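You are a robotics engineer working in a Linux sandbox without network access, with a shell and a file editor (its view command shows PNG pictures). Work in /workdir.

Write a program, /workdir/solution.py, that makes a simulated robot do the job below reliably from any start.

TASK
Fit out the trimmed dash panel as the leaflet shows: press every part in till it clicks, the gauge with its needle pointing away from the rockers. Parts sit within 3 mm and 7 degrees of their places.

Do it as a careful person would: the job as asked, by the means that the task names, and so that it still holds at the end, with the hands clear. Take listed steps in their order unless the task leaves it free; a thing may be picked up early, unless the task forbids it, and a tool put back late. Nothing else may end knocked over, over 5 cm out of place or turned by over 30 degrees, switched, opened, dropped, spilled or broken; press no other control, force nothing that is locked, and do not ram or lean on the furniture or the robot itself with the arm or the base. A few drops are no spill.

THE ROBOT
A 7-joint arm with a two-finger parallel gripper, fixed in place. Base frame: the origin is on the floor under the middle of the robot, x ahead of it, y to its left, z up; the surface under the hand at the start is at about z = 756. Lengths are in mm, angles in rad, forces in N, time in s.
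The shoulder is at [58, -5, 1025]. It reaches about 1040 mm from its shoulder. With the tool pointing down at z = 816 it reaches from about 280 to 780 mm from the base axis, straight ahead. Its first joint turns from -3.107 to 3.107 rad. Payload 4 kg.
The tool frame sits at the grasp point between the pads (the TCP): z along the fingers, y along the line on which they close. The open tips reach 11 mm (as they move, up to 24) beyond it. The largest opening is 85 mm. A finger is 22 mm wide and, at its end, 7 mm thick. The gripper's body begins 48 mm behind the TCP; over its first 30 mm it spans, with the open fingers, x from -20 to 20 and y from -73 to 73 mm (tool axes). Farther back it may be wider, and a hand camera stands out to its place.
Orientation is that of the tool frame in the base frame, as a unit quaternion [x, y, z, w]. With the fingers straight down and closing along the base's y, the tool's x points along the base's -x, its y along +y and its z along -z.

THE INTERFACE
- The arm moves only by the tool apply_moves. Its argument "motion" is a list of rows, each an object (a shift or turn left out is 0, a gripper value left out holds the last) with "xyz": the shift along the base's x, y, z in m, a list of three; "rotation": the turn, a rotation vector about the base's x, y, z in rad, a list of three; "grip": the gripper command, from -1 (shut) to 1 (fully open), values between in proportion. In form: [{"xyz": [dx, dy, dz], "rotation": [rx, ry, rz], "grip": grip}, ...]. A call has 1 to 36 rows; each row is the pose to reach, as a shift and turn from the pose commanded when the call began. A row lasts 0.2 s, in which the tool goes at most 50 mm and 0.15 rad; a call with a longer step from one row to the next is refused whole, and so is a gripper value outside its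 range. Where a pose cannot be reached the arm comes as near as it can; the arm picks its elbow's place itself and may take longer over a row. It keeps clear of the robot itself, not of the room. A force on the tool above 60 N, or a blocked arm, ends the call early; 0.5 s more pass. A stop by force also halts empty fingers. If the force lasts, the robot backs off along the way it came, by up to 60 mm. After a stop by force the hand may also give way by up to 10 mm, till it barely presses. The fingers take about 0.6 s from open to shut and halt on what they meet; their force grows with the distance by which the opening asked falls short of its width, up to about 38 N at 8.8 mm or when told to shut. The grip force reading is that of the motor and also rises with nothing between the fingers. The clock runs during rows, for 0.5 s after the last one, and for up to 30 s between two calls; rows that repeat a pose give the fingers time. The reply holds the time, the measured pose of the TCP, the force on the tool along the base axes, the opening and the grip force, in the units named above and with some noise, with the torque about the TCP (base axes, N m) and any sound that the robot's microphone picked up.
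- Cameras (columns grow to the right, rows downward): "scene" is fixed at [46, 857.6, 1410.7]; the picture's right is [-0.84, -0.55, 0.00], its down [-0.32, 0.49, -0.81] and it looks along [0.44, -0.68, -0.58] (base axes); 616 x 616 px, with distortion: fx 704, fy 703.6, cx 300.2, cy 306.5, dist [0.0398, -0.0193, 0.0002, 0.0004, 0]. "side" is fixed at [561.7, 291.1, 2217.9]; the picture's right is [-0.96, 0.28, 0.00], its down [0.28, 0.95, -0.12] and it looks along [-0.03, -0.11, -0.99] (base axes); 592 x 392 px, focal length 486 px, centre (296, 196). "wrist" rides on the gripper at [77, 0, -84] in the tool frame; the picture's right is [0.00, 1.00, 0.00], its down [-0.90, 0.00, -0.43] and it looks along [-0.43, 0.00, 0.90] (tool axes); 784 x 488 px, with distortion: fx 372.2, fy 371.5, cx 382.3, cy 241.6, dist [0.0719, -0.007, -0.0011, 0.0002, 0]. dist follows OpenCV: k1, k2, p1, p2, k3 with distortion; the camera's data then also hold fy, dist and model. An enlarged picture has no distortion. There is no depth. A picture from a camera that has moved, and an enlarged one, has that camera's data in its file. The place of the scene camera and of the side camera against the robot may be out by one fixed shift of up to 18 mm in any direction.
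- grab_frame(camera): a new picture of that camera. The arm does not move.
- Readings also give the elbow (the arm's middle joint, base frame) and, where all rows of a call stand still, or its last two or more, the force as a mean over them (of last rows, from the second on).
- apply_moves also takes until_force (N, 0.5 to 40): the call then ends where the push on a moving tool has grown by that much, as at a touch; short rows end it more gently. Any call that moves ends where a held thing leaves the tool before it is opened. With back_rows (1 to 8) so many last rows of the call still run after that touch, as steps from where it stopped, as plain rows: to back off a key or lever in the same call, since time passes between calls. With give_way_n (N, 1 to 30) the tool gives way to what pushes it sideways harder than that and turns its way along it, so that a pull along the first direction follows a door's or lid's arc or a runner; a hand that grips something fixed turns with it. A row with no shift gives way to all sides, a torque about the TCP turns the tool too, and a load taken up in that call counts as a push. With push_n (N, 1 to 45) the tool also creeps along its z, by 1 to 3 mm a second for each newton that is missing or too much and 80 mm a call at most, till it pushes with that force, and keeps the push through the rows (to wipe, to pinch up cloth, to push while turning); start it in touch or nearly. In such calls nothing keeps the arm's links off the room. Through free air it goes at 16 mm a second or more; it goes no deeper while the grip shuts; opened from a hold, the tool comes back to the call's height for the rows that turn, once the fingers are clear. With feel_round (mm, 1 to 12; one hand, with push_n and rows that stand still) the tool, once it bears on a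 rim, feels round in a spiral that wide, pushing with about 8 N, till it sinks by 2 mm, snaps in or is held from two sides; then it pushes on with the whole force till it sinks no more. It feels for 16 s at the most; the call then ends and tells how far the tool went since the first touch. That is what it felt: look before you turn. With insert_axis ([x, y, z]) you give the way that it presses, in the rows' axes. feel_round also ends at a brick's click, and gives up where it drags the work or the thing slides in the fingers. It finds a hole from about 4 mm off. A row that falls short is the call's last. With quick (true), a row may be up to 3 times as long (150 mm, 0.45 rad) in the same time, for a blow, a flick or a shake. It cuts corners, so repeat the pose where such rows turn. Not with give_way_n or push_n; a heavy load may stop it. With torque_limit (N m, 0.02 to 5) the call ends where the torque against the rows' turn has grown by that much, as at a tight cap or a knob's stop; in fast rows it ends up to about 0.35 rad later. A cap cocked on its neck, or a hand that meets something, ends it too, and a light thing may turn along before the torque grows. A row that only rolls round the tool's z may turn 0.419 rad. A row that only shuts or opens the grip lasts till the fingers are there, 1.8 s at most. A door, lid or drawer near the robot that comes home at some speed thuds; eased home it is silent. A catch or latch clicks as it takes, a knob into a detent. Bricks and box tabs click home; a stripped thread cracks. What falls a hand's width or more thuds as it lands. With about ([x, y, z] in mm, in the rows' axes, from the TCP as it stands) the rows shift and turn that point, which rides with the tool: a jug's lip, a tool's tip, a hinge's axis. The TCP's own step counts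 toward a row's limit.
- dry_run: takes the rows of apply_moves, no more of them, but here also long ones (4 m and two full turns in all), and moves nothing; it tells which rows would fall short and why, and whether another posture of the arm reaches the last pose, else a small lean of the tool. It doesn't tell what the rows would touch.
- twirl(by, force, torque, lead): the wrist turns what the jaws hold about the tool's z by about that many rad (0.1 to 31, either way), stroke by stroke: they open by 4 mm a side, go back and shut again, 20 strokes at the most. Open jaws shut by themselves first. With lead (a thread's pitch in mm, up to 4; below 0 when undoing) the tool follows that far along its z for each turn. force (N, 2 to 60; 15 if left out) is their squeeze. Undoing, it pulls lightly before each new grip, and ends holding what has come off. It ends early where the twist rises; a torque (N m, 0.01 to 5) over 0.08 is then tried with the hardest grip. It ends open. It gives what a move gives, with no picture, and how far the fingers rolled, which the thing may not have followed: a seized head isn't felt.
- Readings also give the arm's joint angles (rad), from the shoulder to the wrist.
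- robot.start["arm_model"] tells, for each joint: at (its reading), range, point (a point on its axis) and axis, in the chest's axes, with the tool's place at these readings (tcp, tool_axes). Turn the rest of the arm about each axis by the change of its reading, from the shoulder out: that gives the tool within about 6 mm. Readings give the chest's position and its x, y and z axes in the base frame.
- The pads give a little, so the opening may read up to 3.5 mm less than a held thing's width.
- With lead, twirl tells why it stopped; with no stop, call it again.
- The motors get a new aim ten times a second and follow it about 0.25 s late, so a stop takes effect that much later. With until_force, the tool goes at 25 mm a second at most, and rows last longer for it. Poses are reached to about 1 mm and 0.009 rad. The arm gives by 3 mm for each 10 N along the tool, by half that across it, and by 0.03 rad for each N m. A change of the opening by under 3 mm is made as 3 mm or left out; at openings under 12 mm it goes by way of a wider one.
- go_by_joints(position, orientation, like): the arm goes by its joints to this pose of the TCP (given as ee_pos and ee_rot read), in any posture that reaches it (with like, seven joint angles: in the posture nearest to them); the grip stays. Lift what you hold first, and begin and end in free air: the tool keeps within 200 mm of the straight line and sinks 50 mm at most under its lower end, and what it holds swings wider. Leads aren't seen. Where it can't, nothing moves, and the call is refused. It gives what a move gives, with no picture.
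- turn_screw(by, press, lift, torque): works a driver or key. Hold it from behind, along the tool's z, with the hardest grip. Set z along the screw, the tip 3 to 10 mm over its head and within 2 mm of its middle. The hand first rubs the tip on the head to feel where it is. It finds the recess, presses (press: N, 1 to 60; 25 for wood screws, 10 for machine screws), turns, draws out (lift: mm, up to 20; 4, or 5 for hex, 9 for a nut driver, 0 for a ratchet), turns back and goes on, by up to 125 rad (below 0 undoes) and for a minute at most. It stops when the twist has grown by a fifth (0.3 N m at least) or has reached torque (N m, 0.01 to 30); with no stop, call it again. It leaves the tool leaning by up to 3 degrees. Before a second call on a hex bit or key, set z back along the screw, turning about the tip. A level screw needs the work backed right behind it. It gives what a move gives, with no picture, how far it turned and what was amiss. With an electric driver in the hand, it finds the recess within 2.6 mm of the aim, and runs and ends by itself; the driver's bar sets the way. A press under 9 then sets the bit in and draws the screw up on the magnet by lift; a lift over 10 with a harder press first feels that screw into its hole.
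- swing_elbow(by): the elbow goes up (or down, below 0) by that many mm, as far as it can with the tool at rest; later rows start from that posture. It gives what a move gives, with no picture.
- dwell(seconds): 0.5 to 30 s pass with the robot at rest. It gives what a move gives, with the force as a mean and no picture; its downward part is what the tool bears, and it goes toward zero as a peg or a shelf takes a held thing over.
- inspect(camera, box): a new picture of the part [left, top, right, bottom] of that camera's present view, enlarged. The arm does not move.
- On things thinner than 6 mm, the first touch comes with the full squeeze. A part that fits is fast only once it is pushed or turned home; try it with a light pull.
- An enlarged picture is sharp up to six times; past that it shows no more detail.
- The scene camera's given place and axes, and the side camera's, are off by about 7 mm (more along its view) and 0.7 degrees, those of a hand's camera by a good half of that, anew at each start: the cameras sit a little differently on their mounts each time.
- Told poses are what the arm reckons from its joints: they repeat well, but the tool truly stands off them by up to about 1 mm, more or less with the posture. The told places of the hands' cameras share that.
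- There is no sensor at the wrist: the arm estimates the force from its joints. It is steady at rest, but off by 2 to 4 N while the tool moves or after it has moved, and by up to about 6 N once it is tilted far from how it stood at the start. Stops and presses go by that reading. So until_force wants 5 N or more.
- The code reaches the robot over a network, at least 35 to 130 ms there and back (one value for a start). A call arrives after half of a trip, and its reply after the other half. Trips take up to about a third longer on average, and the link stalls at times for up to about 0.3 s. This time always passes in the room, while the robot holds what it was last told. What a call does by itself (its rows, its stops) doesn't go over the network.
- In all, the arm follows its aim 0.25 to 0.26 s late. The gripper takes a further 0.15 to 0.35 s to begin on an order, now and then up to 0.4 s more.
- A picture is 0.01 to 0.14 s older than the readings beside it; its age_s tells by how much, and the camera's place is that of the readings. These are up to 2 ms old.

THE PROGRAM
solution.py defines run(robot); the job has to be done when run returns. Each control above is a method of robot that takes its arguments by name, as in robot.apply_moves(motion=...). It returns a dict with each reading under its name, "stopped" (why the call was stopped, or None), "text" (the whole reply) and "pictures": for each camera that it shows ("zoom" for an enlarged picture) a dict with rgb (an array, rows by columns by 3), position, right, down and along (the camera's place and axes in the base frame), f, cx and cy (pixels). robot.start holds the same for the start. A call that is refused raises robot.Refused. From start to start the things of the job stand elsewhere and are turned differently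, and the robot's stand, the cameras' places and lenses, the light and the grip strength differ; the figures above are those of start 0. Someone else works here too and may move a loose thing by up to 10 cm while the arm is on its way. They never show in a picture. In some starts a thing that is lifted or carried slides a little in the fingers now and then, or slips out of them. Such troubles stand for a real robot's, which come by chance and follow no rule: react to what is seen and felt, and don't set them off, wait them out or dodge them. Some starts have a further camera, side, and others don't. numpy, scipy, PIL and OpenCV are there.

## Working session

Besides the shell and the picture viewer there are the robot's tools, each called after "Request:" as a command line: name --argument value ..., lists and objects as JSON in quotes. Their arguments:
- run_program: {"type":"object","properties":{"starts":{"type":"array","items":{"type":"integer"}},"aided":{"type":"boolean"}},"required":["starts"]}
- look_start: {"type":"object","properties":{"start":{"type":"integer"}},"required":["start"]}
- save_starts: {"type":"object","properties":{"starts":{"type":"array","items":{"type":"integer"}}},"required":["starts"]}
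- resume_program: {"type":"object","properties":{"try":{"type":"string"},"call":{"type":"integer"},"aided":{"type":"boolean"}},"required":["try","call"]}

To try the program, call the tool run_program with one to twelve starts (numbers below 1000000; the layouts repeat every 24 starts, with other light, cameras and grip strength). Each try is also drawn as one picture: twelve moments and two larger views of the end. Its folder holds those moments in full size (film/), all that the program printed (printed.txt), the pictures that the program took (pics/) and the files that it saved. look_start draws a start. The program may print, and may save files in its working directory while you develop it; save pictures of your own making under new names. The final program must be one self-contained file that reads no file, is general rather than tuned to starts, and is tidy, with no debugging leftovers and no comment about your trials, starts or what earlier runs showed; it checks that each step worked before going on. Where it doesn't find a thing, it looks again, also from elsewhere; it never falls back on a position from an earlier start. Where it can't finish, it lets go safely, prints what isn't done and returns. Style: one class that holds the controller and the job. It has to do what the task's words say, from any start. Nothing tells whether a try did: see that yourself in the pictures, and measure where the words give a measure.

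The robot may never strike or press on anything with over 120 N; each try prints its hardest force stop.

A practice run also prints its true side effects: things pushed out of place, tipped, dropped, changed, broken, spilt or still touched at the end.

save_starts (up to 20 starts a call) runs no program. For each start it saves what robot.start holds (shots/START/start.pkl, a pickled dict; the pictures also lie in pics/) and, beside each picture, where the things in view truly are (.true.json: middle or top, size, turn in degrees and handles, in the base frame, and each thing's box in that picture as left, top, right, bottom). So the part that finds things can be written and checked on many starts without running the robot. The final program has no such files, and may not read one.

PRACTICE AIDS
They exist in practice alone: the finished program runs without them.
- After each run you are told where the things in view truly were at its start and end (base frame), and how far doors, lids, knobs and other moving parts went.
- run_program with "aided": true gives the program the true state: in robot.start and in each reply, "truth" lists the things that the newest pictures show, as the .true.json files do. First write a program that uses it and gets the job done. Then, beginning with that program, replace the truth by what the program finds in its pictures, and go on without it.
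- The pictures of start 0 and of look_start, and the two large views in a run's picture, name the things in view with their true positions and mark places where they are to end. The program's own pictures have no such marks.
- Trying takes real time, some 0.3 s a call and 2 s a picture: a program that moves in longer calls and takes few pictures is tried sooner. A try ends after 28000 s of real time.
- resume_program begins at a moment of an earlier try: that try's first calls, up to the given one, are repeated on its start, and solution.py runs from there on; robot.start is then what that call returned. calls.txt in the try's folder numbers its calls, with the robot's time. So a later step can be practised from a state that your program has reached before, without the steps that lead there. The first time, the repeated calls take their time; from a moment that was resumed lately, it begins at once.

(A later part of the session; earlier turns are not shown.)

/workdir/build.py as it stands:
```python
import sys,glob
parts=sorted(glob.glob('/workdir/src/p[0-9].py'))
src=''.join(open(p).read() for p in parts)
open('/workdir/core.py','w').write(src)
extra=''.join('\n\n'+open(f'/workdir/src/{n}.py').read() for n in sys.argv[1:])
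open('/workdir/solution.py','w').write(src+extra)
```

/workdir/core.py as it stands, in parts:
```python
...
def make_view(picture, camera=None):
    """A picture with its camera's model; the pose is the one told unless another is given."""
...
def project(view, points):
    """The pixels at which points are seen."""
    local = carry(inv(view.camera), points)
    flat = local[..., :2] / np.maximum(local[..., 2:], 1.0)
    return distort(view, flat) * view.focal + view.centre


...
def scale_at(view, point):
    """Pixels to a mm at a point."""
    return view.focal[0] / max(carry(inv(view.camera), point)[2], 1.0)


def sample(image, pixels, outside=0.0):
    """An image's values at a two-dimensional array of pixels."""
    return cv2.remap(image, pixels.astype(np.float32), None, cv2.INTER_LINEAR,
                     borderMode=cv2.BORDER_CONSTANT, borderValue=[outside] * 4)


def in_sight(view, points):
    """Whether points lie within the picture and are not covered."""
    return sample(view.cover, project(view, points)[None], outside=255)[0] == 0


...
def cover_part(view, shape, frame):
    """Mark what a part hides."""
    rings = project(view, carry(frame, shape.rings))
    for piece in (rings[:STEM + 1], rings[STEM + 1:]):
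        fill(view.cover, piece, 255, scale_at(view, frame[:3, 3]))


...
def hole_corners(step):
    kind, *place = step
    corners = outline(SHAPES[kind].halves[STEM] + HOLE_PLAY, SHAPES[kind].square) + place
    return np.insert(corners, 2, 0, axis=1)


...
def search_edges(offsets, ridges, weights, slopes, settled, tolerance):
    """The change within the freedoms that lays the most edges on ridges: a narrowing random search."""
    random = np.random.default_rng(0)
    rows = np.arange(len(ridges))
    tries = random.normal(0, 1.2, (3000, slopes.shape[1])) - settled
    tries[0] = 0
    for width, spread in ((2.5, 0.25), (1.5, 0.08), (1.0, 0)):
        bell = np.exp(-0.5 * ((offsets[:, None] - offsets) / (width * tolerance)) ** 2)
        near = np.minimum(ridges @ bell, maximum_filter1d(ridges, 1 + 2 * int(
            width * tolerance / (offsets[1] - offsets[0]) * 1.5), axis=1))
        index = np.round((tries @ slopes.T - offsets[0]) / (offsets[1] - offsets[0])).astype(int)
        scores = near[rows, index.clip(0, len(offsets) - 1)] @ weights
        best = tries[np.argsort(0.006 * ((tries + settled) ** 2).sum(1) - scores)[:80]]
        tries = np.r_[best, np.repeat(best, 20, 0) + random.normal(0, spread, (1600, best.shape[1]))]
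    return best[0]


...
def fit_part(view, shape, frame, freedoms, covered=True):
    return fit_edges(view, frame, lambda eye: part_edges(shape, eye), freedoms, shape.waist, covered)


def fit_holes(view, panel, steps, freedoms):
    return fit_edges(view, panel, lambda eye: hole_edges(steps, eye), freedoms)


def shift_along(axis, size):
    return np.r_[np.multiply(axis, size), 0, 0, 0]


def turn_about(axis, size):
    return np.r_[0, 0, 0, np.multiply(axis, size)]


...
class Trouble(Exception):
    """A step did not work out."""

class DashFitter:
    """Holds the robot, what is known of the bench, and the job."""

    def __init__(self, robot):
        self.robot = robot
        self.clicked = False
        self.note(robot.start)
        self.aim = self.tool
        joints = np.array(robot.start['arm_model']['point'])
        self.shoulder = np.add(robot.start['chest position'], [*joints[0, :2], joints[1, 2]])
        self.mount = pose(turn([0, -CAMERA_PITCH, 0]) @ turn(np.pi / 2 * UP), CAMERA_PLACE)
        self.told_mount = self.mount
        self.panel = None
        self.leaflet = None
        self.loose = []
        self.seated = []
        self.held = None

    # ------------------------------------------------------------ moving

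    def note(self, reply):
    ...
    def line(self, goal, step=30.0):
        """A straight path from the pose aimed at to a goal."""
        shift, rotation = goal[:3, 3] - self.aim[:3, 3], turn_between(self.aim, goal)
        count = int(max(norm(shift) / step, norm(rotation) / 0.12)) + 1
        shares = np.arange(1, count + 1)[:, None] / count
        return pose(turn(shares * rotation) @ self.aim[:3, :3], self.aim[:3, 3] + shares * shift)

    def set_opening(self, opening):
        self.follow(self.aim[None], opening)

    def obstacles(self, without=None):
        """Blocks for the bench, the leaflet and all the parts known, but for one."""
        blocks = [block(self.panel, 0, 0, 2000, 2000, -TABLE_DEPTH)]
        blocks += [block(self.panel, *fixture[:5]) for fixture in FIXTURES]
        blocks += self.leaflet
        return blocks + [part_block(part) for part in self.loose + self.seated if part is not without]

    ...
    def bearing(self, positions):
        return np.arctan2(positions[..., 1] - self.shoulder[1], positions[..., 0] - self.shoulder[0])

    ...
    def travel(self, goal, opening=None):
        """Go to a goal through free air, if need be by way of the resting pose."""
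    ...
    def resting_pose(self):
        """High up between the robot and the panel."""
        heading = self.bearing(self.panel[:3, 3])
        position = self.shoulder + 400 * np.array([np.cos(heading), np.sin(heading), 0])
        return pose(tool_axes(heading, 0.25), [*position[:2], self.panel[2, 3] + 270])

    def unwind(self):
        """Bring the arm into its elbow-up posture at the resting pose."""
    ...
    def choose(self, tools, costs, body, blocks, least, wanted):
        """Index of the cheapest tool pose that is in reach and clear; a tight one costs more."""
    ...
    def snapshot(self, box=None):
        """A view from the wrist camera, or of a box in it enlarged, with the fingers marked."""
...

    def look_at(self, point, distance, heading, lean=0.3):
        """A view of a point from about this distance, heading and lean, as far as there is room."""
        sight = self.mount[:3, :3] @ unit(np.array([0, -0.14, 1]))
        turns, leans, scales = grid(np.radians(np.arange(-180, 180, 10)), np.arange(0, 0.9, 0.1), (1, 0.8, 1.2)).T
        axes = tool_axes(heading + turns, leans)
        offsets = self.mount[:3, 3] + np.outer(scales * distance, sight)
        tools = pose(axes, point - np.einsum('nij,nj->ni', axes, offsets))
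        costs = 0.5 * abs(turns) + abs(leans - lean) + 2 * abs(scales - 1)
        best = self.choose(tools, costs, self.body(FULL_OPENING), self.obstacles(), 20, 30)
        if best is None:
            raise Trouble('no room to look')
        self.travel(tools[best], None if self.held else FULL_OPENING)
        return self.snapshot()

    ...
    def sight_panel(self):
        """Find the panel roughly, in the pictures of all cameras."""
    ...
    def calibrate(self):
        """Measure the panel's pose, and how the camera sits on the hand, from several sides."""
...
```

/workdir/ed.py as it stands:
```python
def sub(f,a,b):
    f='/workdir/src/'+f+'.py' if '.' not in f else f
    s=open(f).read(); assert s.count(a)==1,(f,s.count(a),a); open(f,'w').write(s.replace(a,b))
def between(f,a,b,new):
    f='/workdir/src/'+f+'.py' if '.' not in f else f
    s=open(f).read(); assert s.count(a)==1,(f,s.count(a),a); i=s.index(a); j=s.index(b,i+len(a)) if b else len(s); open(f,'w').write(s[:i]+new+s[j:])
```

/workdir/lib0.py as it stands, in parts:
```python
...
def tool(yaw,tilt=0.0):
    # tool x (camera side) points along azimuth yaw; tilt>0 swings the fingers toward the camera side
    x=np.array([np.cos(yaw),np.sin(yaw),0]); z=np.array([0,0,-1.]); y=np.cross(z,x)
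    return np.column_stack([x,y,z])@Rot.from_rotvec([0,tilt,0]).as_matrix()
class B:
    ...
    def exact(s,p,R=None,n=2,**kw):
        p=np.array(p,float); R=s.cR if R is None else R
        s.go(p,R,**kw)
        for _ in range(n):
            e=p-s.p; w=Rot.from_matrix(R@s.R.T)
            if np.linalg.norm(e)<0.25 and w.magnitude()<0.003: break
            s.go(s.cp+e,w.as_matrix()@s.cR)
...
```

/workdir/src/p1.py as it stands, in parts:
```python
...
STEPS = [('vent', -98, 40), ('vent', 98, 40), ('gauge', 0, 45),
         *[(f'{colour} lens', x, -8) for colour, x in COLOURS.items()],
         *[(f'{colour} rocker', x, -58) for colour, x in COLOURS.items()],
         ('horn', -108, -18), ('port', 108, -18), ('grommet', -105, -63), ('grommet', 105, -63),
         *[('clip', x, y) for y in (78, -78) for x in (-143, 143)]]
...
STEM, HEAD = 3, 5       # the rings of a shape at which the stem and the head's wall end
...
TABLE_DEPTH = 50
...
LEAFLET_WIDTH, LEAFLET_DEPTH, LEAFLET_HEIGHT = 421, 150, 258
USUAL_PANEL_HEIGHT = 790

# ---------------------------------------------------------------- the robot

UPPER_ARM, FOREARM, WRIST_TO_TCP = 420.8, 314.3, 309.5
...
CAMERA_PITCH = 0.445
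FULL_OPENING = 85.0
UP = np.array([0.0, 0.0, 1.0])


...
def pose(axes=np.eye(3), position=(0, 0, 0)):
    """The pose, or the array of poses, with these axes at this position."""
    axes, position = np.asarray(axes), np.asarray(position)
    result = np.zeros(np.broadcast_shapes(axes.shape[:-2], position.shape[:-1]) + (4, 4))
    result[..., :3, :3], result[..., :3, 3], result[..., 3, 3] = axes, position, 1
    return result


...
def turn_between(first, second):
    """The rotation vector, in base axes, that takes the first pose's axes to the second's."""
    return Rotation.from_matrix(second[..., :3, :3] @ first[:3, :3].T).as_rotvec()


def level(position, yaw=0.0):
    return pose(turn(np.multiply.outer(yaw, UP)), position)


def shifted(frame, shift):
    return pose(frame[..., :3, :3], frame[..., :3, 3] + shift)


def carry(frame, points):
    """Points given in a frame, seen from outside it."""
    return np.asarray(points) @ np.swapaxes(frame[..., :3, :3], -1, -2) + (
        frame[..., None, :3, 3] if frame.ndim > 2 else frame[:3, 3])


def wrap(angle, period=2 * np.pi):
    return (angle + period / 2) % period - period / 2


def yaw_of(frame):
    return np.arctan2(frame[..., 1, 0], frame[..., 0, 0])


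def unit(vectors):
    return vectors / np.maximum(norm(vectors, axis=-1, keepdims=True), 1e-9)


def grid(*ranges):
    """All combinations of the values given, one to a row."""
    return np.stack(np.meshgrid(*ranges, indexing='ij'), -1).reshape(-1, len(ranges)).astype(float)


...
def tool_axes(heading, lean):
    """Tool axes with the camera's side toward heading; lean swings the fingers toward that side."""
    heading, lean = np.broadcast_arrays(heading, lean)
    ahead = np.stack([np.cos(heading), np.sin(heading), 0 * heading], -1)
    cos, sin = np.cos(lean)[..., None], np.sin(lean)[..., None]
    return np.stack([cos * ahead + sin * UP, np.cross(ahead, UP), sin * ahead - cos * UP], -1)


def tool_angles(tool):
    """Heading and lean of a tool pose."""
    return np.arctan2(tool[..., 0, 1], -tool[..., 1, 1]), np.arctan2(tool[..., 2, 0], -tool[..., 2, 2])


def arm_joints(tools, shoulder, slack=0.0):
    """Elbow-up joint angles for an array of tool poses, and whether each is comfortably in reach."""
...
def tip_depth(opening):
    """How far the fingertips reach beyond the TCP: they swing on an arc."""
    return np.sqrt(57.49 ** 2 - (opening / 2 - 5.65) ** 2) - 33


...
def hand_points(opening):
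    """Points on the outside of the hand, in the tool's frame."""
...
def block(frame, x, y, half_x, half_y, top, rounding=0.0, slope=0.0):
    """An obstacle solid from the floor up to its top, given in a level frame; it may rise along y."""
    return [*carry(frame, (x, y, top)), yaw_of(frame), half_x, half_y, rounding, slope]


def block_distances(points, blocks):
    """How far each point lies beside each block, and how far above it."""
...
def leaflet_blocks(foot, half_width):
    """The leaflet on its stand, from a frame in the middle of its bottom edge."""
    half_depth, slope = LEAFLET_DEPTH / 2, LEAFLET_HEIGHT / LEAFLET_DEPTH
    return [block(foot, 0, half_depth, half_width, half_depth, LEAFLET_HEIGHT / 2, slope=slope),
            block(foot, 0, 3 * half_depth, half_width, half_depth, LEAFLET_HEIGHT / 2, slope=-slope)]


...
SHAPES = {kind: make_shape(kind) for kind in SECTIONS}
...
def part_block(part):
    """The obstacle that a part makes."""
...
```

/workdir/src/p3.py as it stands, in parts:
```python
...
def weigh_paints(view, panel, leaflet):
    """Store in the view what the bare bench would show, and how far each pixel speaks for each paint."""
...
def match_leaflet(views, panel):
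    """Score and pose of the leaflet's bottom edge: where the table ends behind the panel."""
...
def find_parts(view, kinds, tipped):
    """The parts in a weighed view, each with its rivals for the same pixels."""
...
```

```bash
cd /workdir && cat >> src/p3.py <<'E'

def measure_part(view, part):
    """A found part, or that of its rivals whose edges fit best, with its pose made exact."""
    fits = []
    for guess in [part] + part.rivals:
        known = [fit for fit in fits if fit.kind == guess.kind and fit.pose[:3, 2] @ guess.pose[:3, 2] > 0.97]
        if len(fits) == 10 or guess.score < 0.7 * part.score or len(known) > SHAPES[guess.kind].square:
            continue
        shape, axis = SHAPES[guess.kind], guess.pose[:3, 2]
        freedoms = [shift_along((1, 0, 0), 2), shift_along((0, 1, 0), 2), shift_along(UP, 0.3)]
        if abs(axis[2]) < 0.9:
            freedoms += [turn_about(UP, 0.17), turn_about(unit(np.cross(UP, axis)), 0.12)]
        elif shape.square:
            freedoms += [turn_about(UP, 0.12)]
        frame, share = fit_part(view, shape, guess.pose, freedoms)
        sight = carry(frame, shape.waist) - view.camera[:3, 3]
        frame = shifted(frame, sight * (guess.support - carry(frame, shape.corners)[:, 2].min()) / sight[2])
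        fits.append(SimpleNamespace(**{**vars(guess), 'pose': with_needle(view, shape, frame), 'share': share}))
    return max(fits, key=lambda fit: fit.share + 0.5 * fit.score / part.score)


def with_needle(view, shape, frame):
    """A gauge's pose turned so that its y runs along the needle, where that shows."""
    if shape.kind != 'gauge' or carry(inv(frame), view.camera[:3, 3])[2] < shape.height + 10:
        return frame
    angles, radii = np.meshgrid(np.radians(np.arange(360)), np.arange(5, 15.0))
    dial = np.dstack([-radii * np.sin(angles), radii * np.cos(angles), 0 * radii + shape.height + 0.3])
    red, _, blue = np.moveaxis(sample(view.rgb, project(view, carry(frame, dial))), -1, 0)
    orange = (red - blue).mean(0)
    pull = np.maximum(orange - (orange.max() + np.median(orange)) / 2, 0) @ np.exp(1j * angles[0])
    return frame @ level((0, 0, 0), np.angle(pull))

E
cat > src/p6.py <<'E'
    # ------------------------------------------------------------ the parts on the bench

    def needed(self):
        """The kinds of the parts still to be fitted, one for each."""
        return [kind for kind, _, _ in STEPS[len(self.seated):]]

    def cover_fitted(self, view):
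        for part in self.seated:
            cover_part(view, SHAPES[part.kind], part.pose)

    def observe(self, view):
        """Bring the list of loose parts up to date with a view; returns the parts found in it."""
        def overlap(first, second):
            middles = [carry(part.pose, SHAPES[part.kind].waist) for part in (first, second)]
            widths = [SHAPES[part.kind].halves[HEAD, 0] for part in (first, second)]
            return norm((middles[0] - middles[1])[:2]) < 0.75 * sum(widths)

        def gone(part):
            head = carry(part.pose, SHAPES[part.kind].waist + (SHAPES[part.kind].rings[HEAD] * [0.6, 0.6, 0]))
            pixels = project(view, head)[None]
            return (in_sight(view, head).all() and sample(view.bare, pixels).mean() > 0.8
                    and sample(view.support, pixels).max() < part.support + 20)

        self.cover_fitted(view)
        weigh_paints(view, self.panel, self.leaflet)
        found = find_parts(view, sorted(set(self.needed())), self.upset)
        self.loose = [old for old in self.loose if not gone(old) and not any(
            overlap(old, new) and new.seen > min(old.seen, 0.9) for new in found)]
        found = [new for new in found if not any(overlap(old, new) for old in self.loose)]
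        self.loose += found
        return found

    def view_bench(self, x, y, aside=0.0):
        """A view from high above a place given in the panel's frame."""
        return self.look_at(carry(self.panel, (x, y, -35)), 380, yaw_of(self.panel) + np.pi / 2 + aside)

    def survey(self):
        """Look the bench over for the leaflet and the parts."""
        views = [self.view_bench(x, y) for x, y in SURVEY]
        for view in views:
            weigh_paints(view, self.panel, self.leaflet)
        score, foot = match_leaflet(views, self.panel)
        self.leaflet = leaflet_blocks(foot, LEAFLET_WIDTH / 2 + 10) if score > 1.0 else self.leaflet
        for view in views:
            self.observe(view)

    def candidates(self, kind):
        """The loose parts of a kind, the surest first."""
        return sorted((part for part in self.loose if part.kind == kind),
                      key=lambda part: -min(part.seen * part.quality, 0.45))

    def search(self, kind):
        """Look for a part that is missing: where one was last seen, then all over, from several sides."""
        outward = self.bearing(self.last_seen)
        looks = [lambda: self.look_at(self.last_seen, 330, outward)]
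        looks += [lambda x=x, y=y, aside=aside: self.view_bench(x, y, aside)
                  for aside, places in ((0, SURVEY), (1.2, SURVEY + FAR_SURVEY), (-1.2, SURVEY + FAR_SURVEY))
                  for x, y in places]
        for number, look in enumerate(looks):
            self.upset = self.upset or number > len(SURVEY)
            self.observe(look())
            if self.candidates(kind):
                return
        raise Missing(f'no {kind} was found')

    def locate(self, step):
        """Look closely at a loose part for a step, from where it can be grasped; returns it, measured."""
        kind = step[0]
        for _ in range(8):
            if not self.candidates(kind):
                self.search(kind)
            plans = [(part, self.plan_grasp(part, step)) for part in self.candidates(kind)]
            part, grasp = next((plan for plan in plans if plan[1]), plans[0])
            self.last_seen = carry(part.pose, SHAPES[kind].waist)
            heading, lean = tool_angles(grasp.tool) if grasp else (self.bearing(self.last_seen), 0.3)
            view = self.look_at(self.last_seen, 175, heading, lean)
            self.loose = [other for other in self.loose if other is not part]
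            found = self.observe(view)
            offsets = [norm(carry(new.pose, SHAPES[new.kind].waist) - self.last_seen) for new in found]
            if not found or min(offsets) > 30:
                continue
            nearest = found[np.argmin(offsets)]
            part = measure_part(view, nearest)
            self.loose = [part if other is nearest else other for other in self.loose]
            if part.kind == kind and part.share > 0.45 and part.seen > 0.8:
                return part
            self.upset = self.upset or part.share <= 0.45
        raise Trouble(f'the {kind} could not be made out')

    # ------------------------------------------------------------ picking up

    def seat_of(self, step, panel=None):
        """The pose of a step's part when it is home."""
        kind, x, y = step
        return (self.panel if panel is None else panel) @ level((x, y, -SHAPES[kind].stem_length))

    def plan_grasp(self, part, step):
        """A grasp on a part's head, with the hand as nearly along the part as reach and room allow."""
        shape, axis = SHAPES[part.kind], part.pose[:3, 2]
        if abs(axis[2]) < 0.95:
            headings = np.arctan2(axis[1], axis[0]) + np.array([0, np.pi])
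        elif shape.square:
            headings = yaw_of(part.pose) + np.arange(4) * np.pi / 2
        else:
            headings = tool_angles(self.aim)[0] + np.radians(np.arange(0, 360, 10))
        heading, lean, hold = grid(headings, np.arange(-10, 11) * 0.1, range(3)).T
        axes, hold = tool_axes(heading, lean), hold.astype(int)
        lengthwise = shape.square & (abs(axes[:, :, 1] @ part.pose[:3, 1]) > 0.7)
        widths = 2 * shape.halves[HEAD, lengthwise.astype(int)]

        # The head lies at the pads' very end, or deep in them, or toward their lower corner.
        bite = np.array([shape.waist[2] - shape.stem_length - 1.2, 7, 4])[hold]
        contact = np.c_[-6 * np.sign(lean) * (hold == 2), 0 * bite, tip_depth(widths) - bite]
        tools = pose(axes, carry(part.pose, shape.waist) - np.einsum('nij,nj->ni', axes, contact))
        slant = np.arccos(np.clip(-axes[:, :, 2] @ axis, -1, 1))
        costs = (1.5 * slant + np.where(slant < 0.05, hold, np.array([np.inf, 0.4, 0.5])[hold])
                 + 0.1 * abs(wrap(heading - self.bearing(tools[:, :3, 3])))
                 + 0.05 * abs(wrap(heading - tool_angles(self.aim)[0])) + 0.15 * (shape.square & ~lengthwise))
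        if axis[2] > 0.95 and (shape.square or part.kind == 'gauge'):
            seats = self.seat_of(step) @ level((0, 0, 0), np.array([0, np.pi][:1 + shape.square]))
            costs += 0.5 * ~np.any([arm_joints(seat @ inv(part.pose) @ tools, self.shoulder)[1] for seat in seats], 0)
        costs[~arm_joints(shifted(tools, 85 * UP), self.shoulder, slack=0.05)[1]] = np.inf

        plans = []
        for width in np.unique(widths):
            for gap in (5, 2.5):
                body = np.r_[hand_points(width + 2 * gap), hand_points(width)[:30]]
                best, cost = self.choose(tools, np.where(widths == width, costs, np.inf), body,
                                         self.obstacles(part), 0.7, 7)
                plans.append((cost + 0.3 * (gap < 5), best, width + 2 * gap))
        cost, best, opening = min(plans, key=lambda plan: plan[0])
        return None if best is None else SimpleNamespace(tool=tools[best], width=widths[best], opening=opening)

    def grasp(self, part, step):
        """Close the fingers on a measured part."""
        grasp = self.plan_grasp(part, step)
        if grasp is None:
            raise Trouble(f'no room to grasp the {part.kind}')
        lowest = carry(grasp.tool, hand_points(grasp.opening))[:, 2].min()
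        above = shifted(grasp.tool, (carry(part.pose, SHAPES[part.kind].corners)[:, 2].max() + 8 - lowest) * UP)
        self.travel(above, grasp.opening)
        if abs(self.opening - grasp.opening) > 2:
            self.set_opening(grasp.opening)
        if not self.follow(self.line(grasp.tool, 4), until_force=7):
            raise Trouble(f'the fingers met something beside the {part.kind}')
        self.set_opening(0)
        self.loose = [other for other in self.loose if other is not part]
        self.held = SimpleNamespace(kind=part.kind, pose=inv(self.tool) @ part.pose, width=grasp.width)
        self.held.pose[1, 3] -= carry(self.held.pose, SHAPES[part.kind].waist)[1]
        self.check_hold()

    def check_hold(self):
        if not -4 < self.opening - self.held.width < 2:
            raise Trouble(f'the {self.held.kind} is not in the fingers as it should be')

    def release(self):
        """Take the load off the tool, open the fingers a little and rise clear."""
        opening = max(self.opening + 6, 14)
        self.follow(self.line(self.tool)[-1:])
        self.held = None
        self.set_opening(opening)
        self.follow(self.line(shifted(self.aim, 40 * UP), 15))

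    def measure_hold(self, also=np.zeros((0, 3))):
        """See how the part lies in the fingers; returns the enlarged view, which also shows these points."""
        shape = SHAPES[self.held.kind]
        view = self.zoom_on(np.r_[carry(self.tool @ self.held.pose, shape.corners), also], 10)
        ahead, closing, along = view.tool[:3, :3].T
        frame = view.tool @ self.held.pose
        for doubt in (1, 3):
            freedoms = [shift_along(ahead, 1.5 * doubt), shift_along(closing, 0.5),
                        shift_along(along, 0.8 * doubt), turn_about(closing, 0.04 * doubt)]
            freedoms += [turn_about(frame[:3, 2], 0.02)] * shape.square
            fitted, share = fit_part(view, shape, frame, freedoms, covered=False)
            if share > 0.55:
                break
        if share > 0.4:
            self.held.pose = inv(view.tool) @ with_needle(view, shape, fitted)
        cover_part(view, shape, view.tool @ self.held.pose)
        return view

    # ------------------------------------------------------------ putting in

    def plan_entry(self, step, panel):
        """The tool's pose with the held part home in its hole, or None if the hand cannot bring it there."""
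        shape, seat = SHAPES[step[0]], self.seat_of(step, panel)
        spins = np.radians(np.arange(0, 360, 180 if shape.square else 10))
        if shape.kind != 'gauge' and not shape.square:
            spins = spins + tool_angles(self.aim)[0] - tool_angles(seat @ inv(self.held.pose))[0]
        tools = seat @ level((0, 0, 0), spins) @ inv(self.held.pose)
        headings = tool_angles(tools)[0]
        costs = (0.1 * abs(wrap(headings - self.bearing(seat[:3, 3])))
                 + 0.12 * abs(wrap(headings - tool_angles(self.aim)[0])) + 2 * (shape.kind == 'gauge') * (spins > 0))
        shortfall = self.shortfall(tools[0], panel)
        if shortfall > shape.stem_length - 3.5 or tools[0, 2, 2] > -0.6:
            return None
        blocks = self.leaflet + [part_block(part) for part in self.loose + self.seated]
        blocks.append(block(self.panel, 0, 0, 160, 95, -6))
        best, _ = self.choose(shifted(tools, shortfall * UP), costs, hand_points(self.held.width + 6), blocks, -1, 7)
        return None if best is None else tools[best]

    def shortfall(self, tool, panel):
        """How far above this pose the fingertips would meet the panel's face."""
        return max(0.0, panel[2, 3] - carry(tool, hand_points(self.held.width)[:30])[:, 2].min())

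    def insert(self, step):
        """Bring the held part over its hole and lower it in as far as it slides."""
        shape = SHAPES[step[0]]
        for attempt in range(3):
            panel, home = self.panel, self.plan_entry(step, self.panel)
            for _ in range(3):
                if home is None:
                    return self.set_down()
                hover = shifted(home, (shape.stem_length + 30 + 0.4 * shape.halves[HEAD, 0]) * UP)
                self.travel(hover)
                self.check_hold()
                view = self.measure_hold(carry(self.panel, hole_corners(step)))
                self.cover_fitted(view)
                seen, share = fit_holes(view, self.panel, STEPS[len(self.seated):],
                                        [shift_along(axis, size) for axis, size in zip(np.eye(3), (1.2, 1.2, 0.5))])
                panel = seen if share > 0.45 else self.panel
                home = self.plan_entry(step, panel)
                if home is not None and norm(turn_between(hover, home)) < 0.3:
                    break
            if home is not None and self.enter(shape, home, panel, attempt):
                return home
        raise Trouble(f'the {shape.kind} did not go into its hole')

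    def enter(self, shape, home, panel, attempt):
        """Lower the held part into its hole, feeling round if it meets the rim; tells whether it is in."""
        above = shifted(home, (shape.stem_length + 3.5) * UP)
        self.follow(self.line(above, 12))
        for _ in range(2):
            error = above[:3, 3] - self.tool[:3, 3]
            if norm(error[:2]) > 0.45:
                self.follow(self.line(shifted(self.aim, error)))
        self.check_hold()
        goal = shifted(self.aim, (home[2, 3] + max(1.5, self.shortfall(home, panel) + 1) - self.aim[2, 3]) * UP)
        if not self.follow(self.line(goal, 2.2), until_force=6) and self.tool[2, 3] > goal[2, 3] + 2.5:
            self.check_hold()
            self.follow(np.array([self.aim] * 2), push_n=10, feel_round=3 + attempt, insert_axis=[0, 0, -1])
            self.aim = self.tool
        self.check_hold()
        if self.tool[2, 3] < goal[2, 3] + 2.5:
            return True
        self.follow(self.line(shifted(self.aim, 25 * UP), 12))
        return False

    def push(self, home):
        """Push the held part down, harder by stages, till it clicks; tells whether it did."""
        for force in (15, 21, 27, 33):
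            if self.clicked:
                break
            self.follow(self.line(shifted(self.aim, (home[2, 3] - force / PUSH_STIFFNESS - self.aim[2, 3]) * UP), 3.5))
        return self.clicked

    def part_in_hole(self, step):
        """Look at a step's hole; returns the part if it stands in there."""
        shape, seat = SHAPES[step[0]], self.seat_of(step)
        view = self.look_at(carry(seat, shape.waist), 165, self.bearing(seat[:3, 3]), 0)
        self.cover_fitted(view)
        freedoms = [shift_along(axis, size) for axis, size in zip(np.eye(3), (0.7, 0.7, 1.5))]
        frame, share = fit_part(view, shape, shifted(seat, UP), freedoms + [turn_about(UP, 0.02)] * shape.square)
        if share < 0.55:
            return None
        return SimpleNamespace(kind=shape.kind, pose=with_needle(view, shape, frame))

    def press_home(self, part, step):
        """Take hold, from straight above, of a part that stands in its hole, turn it right and push."""
        self.loose.append(part)
        try:
            self.grasp(part, step)
        finally:
            self.loose = [other for other in self.loose if other is not part]
        home = shifted(self.aim, (self.seat_of(step)[2, 3] - part.pose[2, 3]) * UP)
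        if part.kind == 'gauge':
            middle = part.pose[:3, 3]
            turned = level(middle, wrap(yaw_of(self.panel) - yaw_of(part.pose))) @ level(-middle) @ self.aim
            if not arm_joints(turned[None], self.shoulder, slack=0.12)[1][0]:
                raise Trouble('the gauge cannot be turned right')
            self.follow(self.line(shifted(turned, UP)))
        return self.push(home)

    def set_down(self):
        """Put the held part down on a free spot: upright if the hand can lean so far, else on its side."""
        shape = SHAPES[self.held.kind]
        spots = carry(self.panel, grid(np.arange(-500, 501, 25), np.arange(-125, 251, 25), [-TABLE_DEPTH]))
        room = block_distances(spots, self.obstacles()[1:])[0].min(1)
        merit = (np.minimum(room, 90) - 0.2 * abs(norm(spots[:, :2] - self.shoulder[:2], axis=1) - 500)
                 - 0.03 * norm(spots - self.tool[:3, 3], axis=1))
        spots = spots[np.argsort(-merit)[:12]]
        self.travel(pose(self.aim[:3, :3], self.aim[:3, 3] + 15 * UP))
        self.measure_hold()
        axis = self.held.pose[:3, 2]
        slant = np.arctan2(-axis[0], -axis[2])
        number, heading, tilt = grid(range(len(spots)), np.radians(np.arange(0, 360, 20)), (0, 1.35, 1.6)).T
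        lean = np.sign(slant) * tilt - slant
        frames = pose(tool_axes(heading, lean)) @ self.held.pose
        offsets = np.c_[carry(frames, shape.waist[None])[:, 0, :2], carry(frames, shape.corners)[..., 2].min(1)]
        tools = pose(tool_axes(heading, lean), spots[number.astype(int)] - offsets)
        costs = 0.03 * number + 2 * tilt + 0.5 * abs(lean) + 0.1 * abs(wrap(heading - self.bearing(tools[:, :3, 3])))
        costs[(abs(lean) > 1.05) | ~arm_joints(shifted(tools, 60 * UP), self.shoulder)[1]] = np.inf
        best, _ = self.choose(shifted(tools, 2 * UP), costs, hand_points(self.held.width + 8), self.obstacles(), 0, 8)
        if best is None:
            raise Trouble(f'no place to put the {shape.kind} down')
        self.travel(shifted(tools[best], 45 * UP))
        self.follow(self.line(shifted(tools[best], 6 * UP), 15))
        self.follow(self.line(shifted(tools[best], -6 * UP), 1.5), until_force=5)
        self.check_hold()
        self.last_seen = carry(self.tool @ self.held.pose, shape.waist)
        self.loose.append(SimpleNamespace(kind=shape.kind, pose=self.tool @ self.held.pose, seen=1, quality=1,
                                          support=spots[0, 2]))
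        self.upset = True
        self.release()

    # ------------------------------------------------------------ the job

    def recover(self):
        """After trouble: put down what is still held, or open the hand, and rise."""
        self.last_seen = np.r_[self.tool[:2, 3], self.panel[2, 3] - 30]
        self.upset, self.aim = True, self.tool
        if self.held and self.opening > 5 and self.tool[2, 3] > self.panel[2, 3] + 25:
            try:
                self.held.width = self.opening
                return self.set_down()
            except Trouble:
                self.follow(self.line(shifted(self.aim, -120 * UP), 4), until_force=6)
        if self.held:
            return self.release()
        self.follow(self.line(shifted(self.aim, 40 * UP), 15))

    def fit(self, step):
        """Carry out one step of the leaflet."""
        kind, check_hole = step[0], False
        self.clicked = False
        for _ in range(10):
            try:
                part, check_hole = check_hole and self.part_in_hole(step), True
                if part:
                    self.press_home(part, step)
                else:
                    self.grasp(self.locate(step), step)
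                    self.follow(self.line(shifted(self.aim, 45 * UP), 15))
                    self.check_hold()
                    home = self.insert(step)
                    if home is None:
                        check_hole = False
                        continue
                    turned = abs(wrap(yaw_of(home @ self.held.pose) - yaw_of(self.panel))) > 0.05
                    if self.shortfall(home, self.panel) < 0.5 and not (kind == 'gauge' and turned):
                        self.push(home)
                self.release()
            except Trouble as trouble:
                print(f'{kind}: {trouble}')
                self.recover()
            if self.clicked:
                self.seated.append(SimpleNamespace(kind=kind, pose=self.seat_of(step)))
                return
        raise Missing(f'the {kind} could not be fitted')

    def run(self):
        try:
            self.sight_panel()
            self.leaflet = leaflet_blocks(self.panel @ level((0, 115, -TABLE_DEPTH)), 330)
            self.unwind()
            self.calibrate()
            self.survey()
            self.last_seen = self.panel[:3, 3]
            for step in STEPS:
                self.fit(step)
            self.travel(self.resting_pose(), FULL_OPENING)
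            print('All parts are in.')
        except (Trouble, Missing) as trouble:
            print(f'Stopped: {trouble}. Not fitted: {", ".join(self.needed())}.')


def run(robot):
    DashFitter(robot).run()
E
python - <<'E'
from ed import *
sub('p5','''class DashFitter:''','''class Missing(Exception):
    """The job cannot go on."""


class DashFitter:''')
sub('p5',"        self.held = None\n","        self.held = None\n        self.last_seen = None\n        self.upset = False\n")
sub('p5',"        return best\n","        return best, lowest\n")
sub('p5',"best = self.choose(tools, costs, self.body","best, _ = self.choose(tools, costs, self.body")
sub('p5',"    def look_at(self",'''    def zoom_on(self, points, margin):
        """An enlarged view of these points and a margin around them."""
        whole = make_view(self.robot.start['pictures']['wrist'], self.tool @ self.mount)
        pixels = project(whole, points)
        low, high = pixels.min(0), pixels.max(0)
        share = np.clip(max((high - low + 2 * margin * scale_at(whole, points[0])) / whole.size), 0.2, 1)
        corner = np.clip((low + high - share * whole.size) / 2, 0, (1 - share) * whole.size)
        return self.snapshot(np.r_[corner, corner + share * whole.size].astype(int).tolist())

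    def look_at(self''')
sub('p5',"np.arange(0, 0.9, 0.1), (1, 0.8, 1.2)","np.arange(0, 0.95, 0.1), (1, 0.8, 1.2)")
sub('p1',"USUAL_PANEL_HEIGHT = 790\n","""USUAL_PANEL_HEIGHT = 790
SURVEY = [(330, -70), (330, 170), (0, 10), (-330, 170), (-330, -70)]
FAR_SURVEY = [(-480, 20), (-400, 320), (0, 160), (400, 320), (480, 20), (0, -150)]
""")
sub('p1',"FULL_OPENING = 85.0\n","FULL_OPENING = 85.0\nPUSH_STIFFNESS = 1.6    # N for each mm by which the tool is sent past a stop\n")
E
cat > src/x2.py <<'E'
class Dev2(Dev):
    def fit(s,step):
        s.tr=[]; t=s.reply['t']
        try: Dev.fit(s,step)
        finally: print(step[0],'%.0fs'%(s.reply['t']-t),*s.tr)
    def follow(s,path,opening=None,**o):
        ok=Dev.follow(s,path,opening,**o); r=s.reply
        if hasattr(s,'tr'):
            if 'feel_round' in o: s.tr.append('FEEL[%s]'%r['text'].split('\n')[-1][:150])
            elif not ok and 'until_force' not in o: s.tr.append('STOP#%d[%s]'%(len(s.robot.log),r['stopped'][:90]))
            if r.get('heard'): s.tr.append('%s@%.0fN'%(r['heard'],r['contact_force'][2]))
        return ok
    def grasp(s,part,step):
        s.tr.append('g%.2f'%getattr(part,'share',0)+('' if part.pose[2,2]>.95 else '!%.1f'%part.pose[2,2])); Dev.grasp(s,part,step); s.tr.append('l%.1f w%.1f'%(tool_angles(s.aim)[1],s.opening-s.held.width))
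    def measure_hold(s,*a):
        b=s.held.pose; v=Dev.measure_hold(s,*a); w=SHAPES[s.held.kind].waist; d=carry(s.held.pose,w)-carry(b,w)
        s.tr.append('h(%.1f %.1f %.1f %.0f)'%(*d,np.degrees(np.arcsin(np.cross(b[:3,2],s.held.pose[:3,2])[1])))); return v
    def enter(s,shape,home,panel,attempt):
        s.tr.append('p(%.1f %.1f %.1f)'%tuple((panel-s.panel)[:3,3])); r=Dev.enter(s,shape,home,panel,attempt)
        e=(inv(home)@s.tool)[:3,3]; s.tr.append('e(%.1f %.1f)'%tuple(e[:2])); return r
    def push(s,home):
        r=Dev.push(s,home); s.tr.append('z%.1f'%(s.tool[2,3]-home[2,3])); return r
Dev.snapshot.__qualname__
def run(robot):
    r=Rec(robot); f=Dev2(r); t=time.process_time()
    try: f.run()
    except Exception: traceback.print_exc(file=__import__('sys').stdout)
    print('cpu',round(time.process_time()-t,1),'calls',len(r.log),'t',f.reply['t'])
    pickle.dump(dict(views=f.views,log=r.log,start=robot.start,mount=f.mount,panel=f.panel),open('log.pkl','wb'))
E
python build.py dev x2; python -c "import solution"
```

```text
(no output)
```

Request:
run_program --starts '[0]' --aided true

```text
start 0: the program ran to its end; ended at 882 s after 661 calls; force stops 0; side effects: none; picture: runs/011_start0/film.png
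truly, at the start (base frame, mm): round air vent middle [395.0, 253.0, 754.0], turned -174.0 degrees; round air vent middle [560.0, 469.0, 754.0], turned -127.0 degrees; round gauge middle [369.0, 41.0, 755.0], turned 52.0 degrees; orange horn button middle [539.0, -251.0, 754.0], turned 11.0 degrees; white accessory port middle [789.0, -157.0, 753.0], turned -13.0 degrees; cable grommet middle [700.0, 303.0, 749.0], turned -2.0 degrees; cable grommet middle [523.0, 600.0, 749.0], turned 111.0 degrees; white push clip middle [366.0, 436.0, 751.0], turned 125.0 degrees; white push clip middle [471.0, 404.0, 751.0], turned -35.0 degrees; white push clip middle [381.0, 319.0, 751.0], turned -66.0 degrees; white push clip middle [363.0, 361.0, 751.0], turned 171.0 degrees; red pilot lens middle [615.0, -19.0, 753.0], turned -42.0 degrees; red rocker middle [370.0, -184.0, 755.0], turned 119.0 degrees; yellow pilot lens middle [686.0, -137.0, 753.0], turned 132.0 degrees; yellow rocker middle [481.0, -273.0, 755.0], turned 54.0 degrees; green pilot lens middle [696.0, -212.0, 753.0], turned 43.0 degrees
truly, at the end (base frame, mm): round air vent middle [584.0, 299.0, 786.0], turned -174.0 degrees; round air vent middle [584.0, 103.0, 786.0], turned -127.0 degrees; round gauge middle [589.0, 201.0, 784.0], turned -89.0 degrees; orange horn button middle [526.0, 309.0, 789.0], turned -6.0 degrees; white accessory port middle [526.0, 93.0, 786.0], turned -13.0 degrees; cable grommet middle [482.0, 306.0, 790.0], turned 9.0 degrees; cable grommet middle [481.0, 96.0, 789.0], turned 42.0 degrees; white push clip middle [363.0, 536.0, 751.0], turned -76.0 degrees; white push clip middle [622.0, 58.0, 787.0], turned 4.0 degrees; white push clip middle [466.0, 344.0, 787.0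], turned -169.0 degrees; red pilot lens middle [536.0, 258.0, 789.0], turned -42.0 degrees; red rocker middle [486.0, 258.0, 787.0], turned 90.0 degrees; yellow pilot lens middle [536.0, 220.0, 789.0], turned 102.0 degrees; yellow rocker middle [486.0, 220.0, 787.0], turned 90.0 degrees; green pilot lens middle [536.0, 182.0, 789.0], turned 103.0 degrees; green rocker middle [486.0, 182.0, 787.0], turned -90.0 degrees
-0.5) snap@20N z1.7
red lens 24s g0.67 l0.0 w-0.3 h(-1.2 0.2 0.7 -1) p(0.7 0.1 0.1) e(-0.8 0.4) snap@15N z-0.6
yellow lens 22s g0.67 l0.0 w-0.3 h(-0.7 0.2 0.5 -1) p(0.2 -0.3 0.0) e(-0.3 -0.1) snap@16N z-0.5
green lens 23s g0.63 l0.0 w-0.3 h(-1.5 0.2 0.5 -1) p(0.8 -0.9 -0.1) e(-0.6 -0.1) snap@17N z-0.3
blue lens 20s g0.72 l0.0 w-0.3 h(-0.9 0.1 0.8 -1) p(0.5 -0.9 0.2) e(-0.3 -0.1) snap@19N z-0.9
red rocker 25s g0.70 l0.0 w0.0 h(-0.4 0.2 -0.4 -0) p(0.9 -0.2 0.3) e(-0.2 -0.1) snap@19N z0.5
yellow rocker 22s g0.74 l0.0 w0.0 h(-0.5 0.3 -0.4 -0) p(-0.3 -0.3 0.1) e(-0.6 0.3) snap@20N z0.6
green rocker 20s g0.77 l0.0 w0.0 h(-0.7 0.3 -0.5 -0) p(-0.6 -0.1 0.4) e(-0.5 0.2) snap@20N z0.0
blue rocker 24s g0.74 l0.0 w0.0 h(-0.4 0.3 -0.5 0) p(-0.8 -0.4 0.3) FEEL[stopped in row 2: it sank and bears again, or is held from two sides; the commanded pose is now the measured one] e(-0.5 -0.0) snap@22N z0.1
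horn 23s g0.62 l0.0 w-0.4 h(-0.1 0.3 -0.3 -1) p(-0.2 -0.6 0.1) e(0.3 0.1) snap@20N z2.6
port 32s g0.76 l0.2 w0.0 h(0.1 0.3 -0.6 -0) p(-0.4 -0.4 0.0) e(0.9 0.2) g0.00 l0.0 w-2.4 snap@20N z-0.1
grommet 22s g0.76 l0.0 w-2.2 h(-0.9 0.3 -0.6 -1) p(0.8 -0.4 0.0) FEEL[stopped in row 2: it sank and bears again, or is held from two sides; the commanded pose is now the measured one] e(0.3 -0.1) snap@26N z0.6 pop@4N
grommet 32s g0.87 l0.2 w-1.1 h(-0.4 0.3 -0.6 -0) p(0.0 -0.2 0.0) e(0.8 -0.5) g0.00 l0.0 w-0.8 z-1.2 snap@1N
clip: the clip is not in the fingers as it should be
clip 39s g0.81 g0.78 l0.0 w0.0 h(-0.6 0.1 -0.1 -0) p(1.2 -0.1 -0.1) FEEL[stopped in row 2: it sank and bears again, or is held from two sides; the commanded pose is now the measured one] e(-3.0 -0.9) snap@15N z0.3
clip 21s g0.79 l0.0 w0.0 h(-0.2 0.1 0.2 -1) p(-0.3 -0.6 0.0) e(0.2 0.3) snap@17N z0.2
clip 20s g0.81 l0.0 w0.0 h(-0.5 0.2 -0.0 -1) p(-0.3 -0.5 0.1) e(0.5 -0.3) snap@18N z-0.3
clip: no place to put the clip down
clip: no place to put the clip down
clip: no place to put the clip down
clip: the clip could not be made out
clip: the clip could not be made out
clip: the clip could not be made out
clip: the clip could not be made out
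clip: the clip could not be made out
clip: the clip could not be made out
clip: the clip could not be made out
clip 394s g0.73!-1.0 l0.0 w0.0 h(-0.6 0.3 0.1 -1) h(-0.2 -0.0 0.2 -0) g0.75!-1.0 l0.0 w-0.4 h(-0.8 0.2 0.1 -1) h(-0.0 -0.0 0.0 -0) g0.73!-1.0 l0.0 w-0.4 h(-0.3 0.2 0.1 -1) h(-0.1 -0.0 0.1 -0)
Stopped: the clip could not be fitted. Not fitted: clip.
cpu 53.7 calls 661 t 881.7
```

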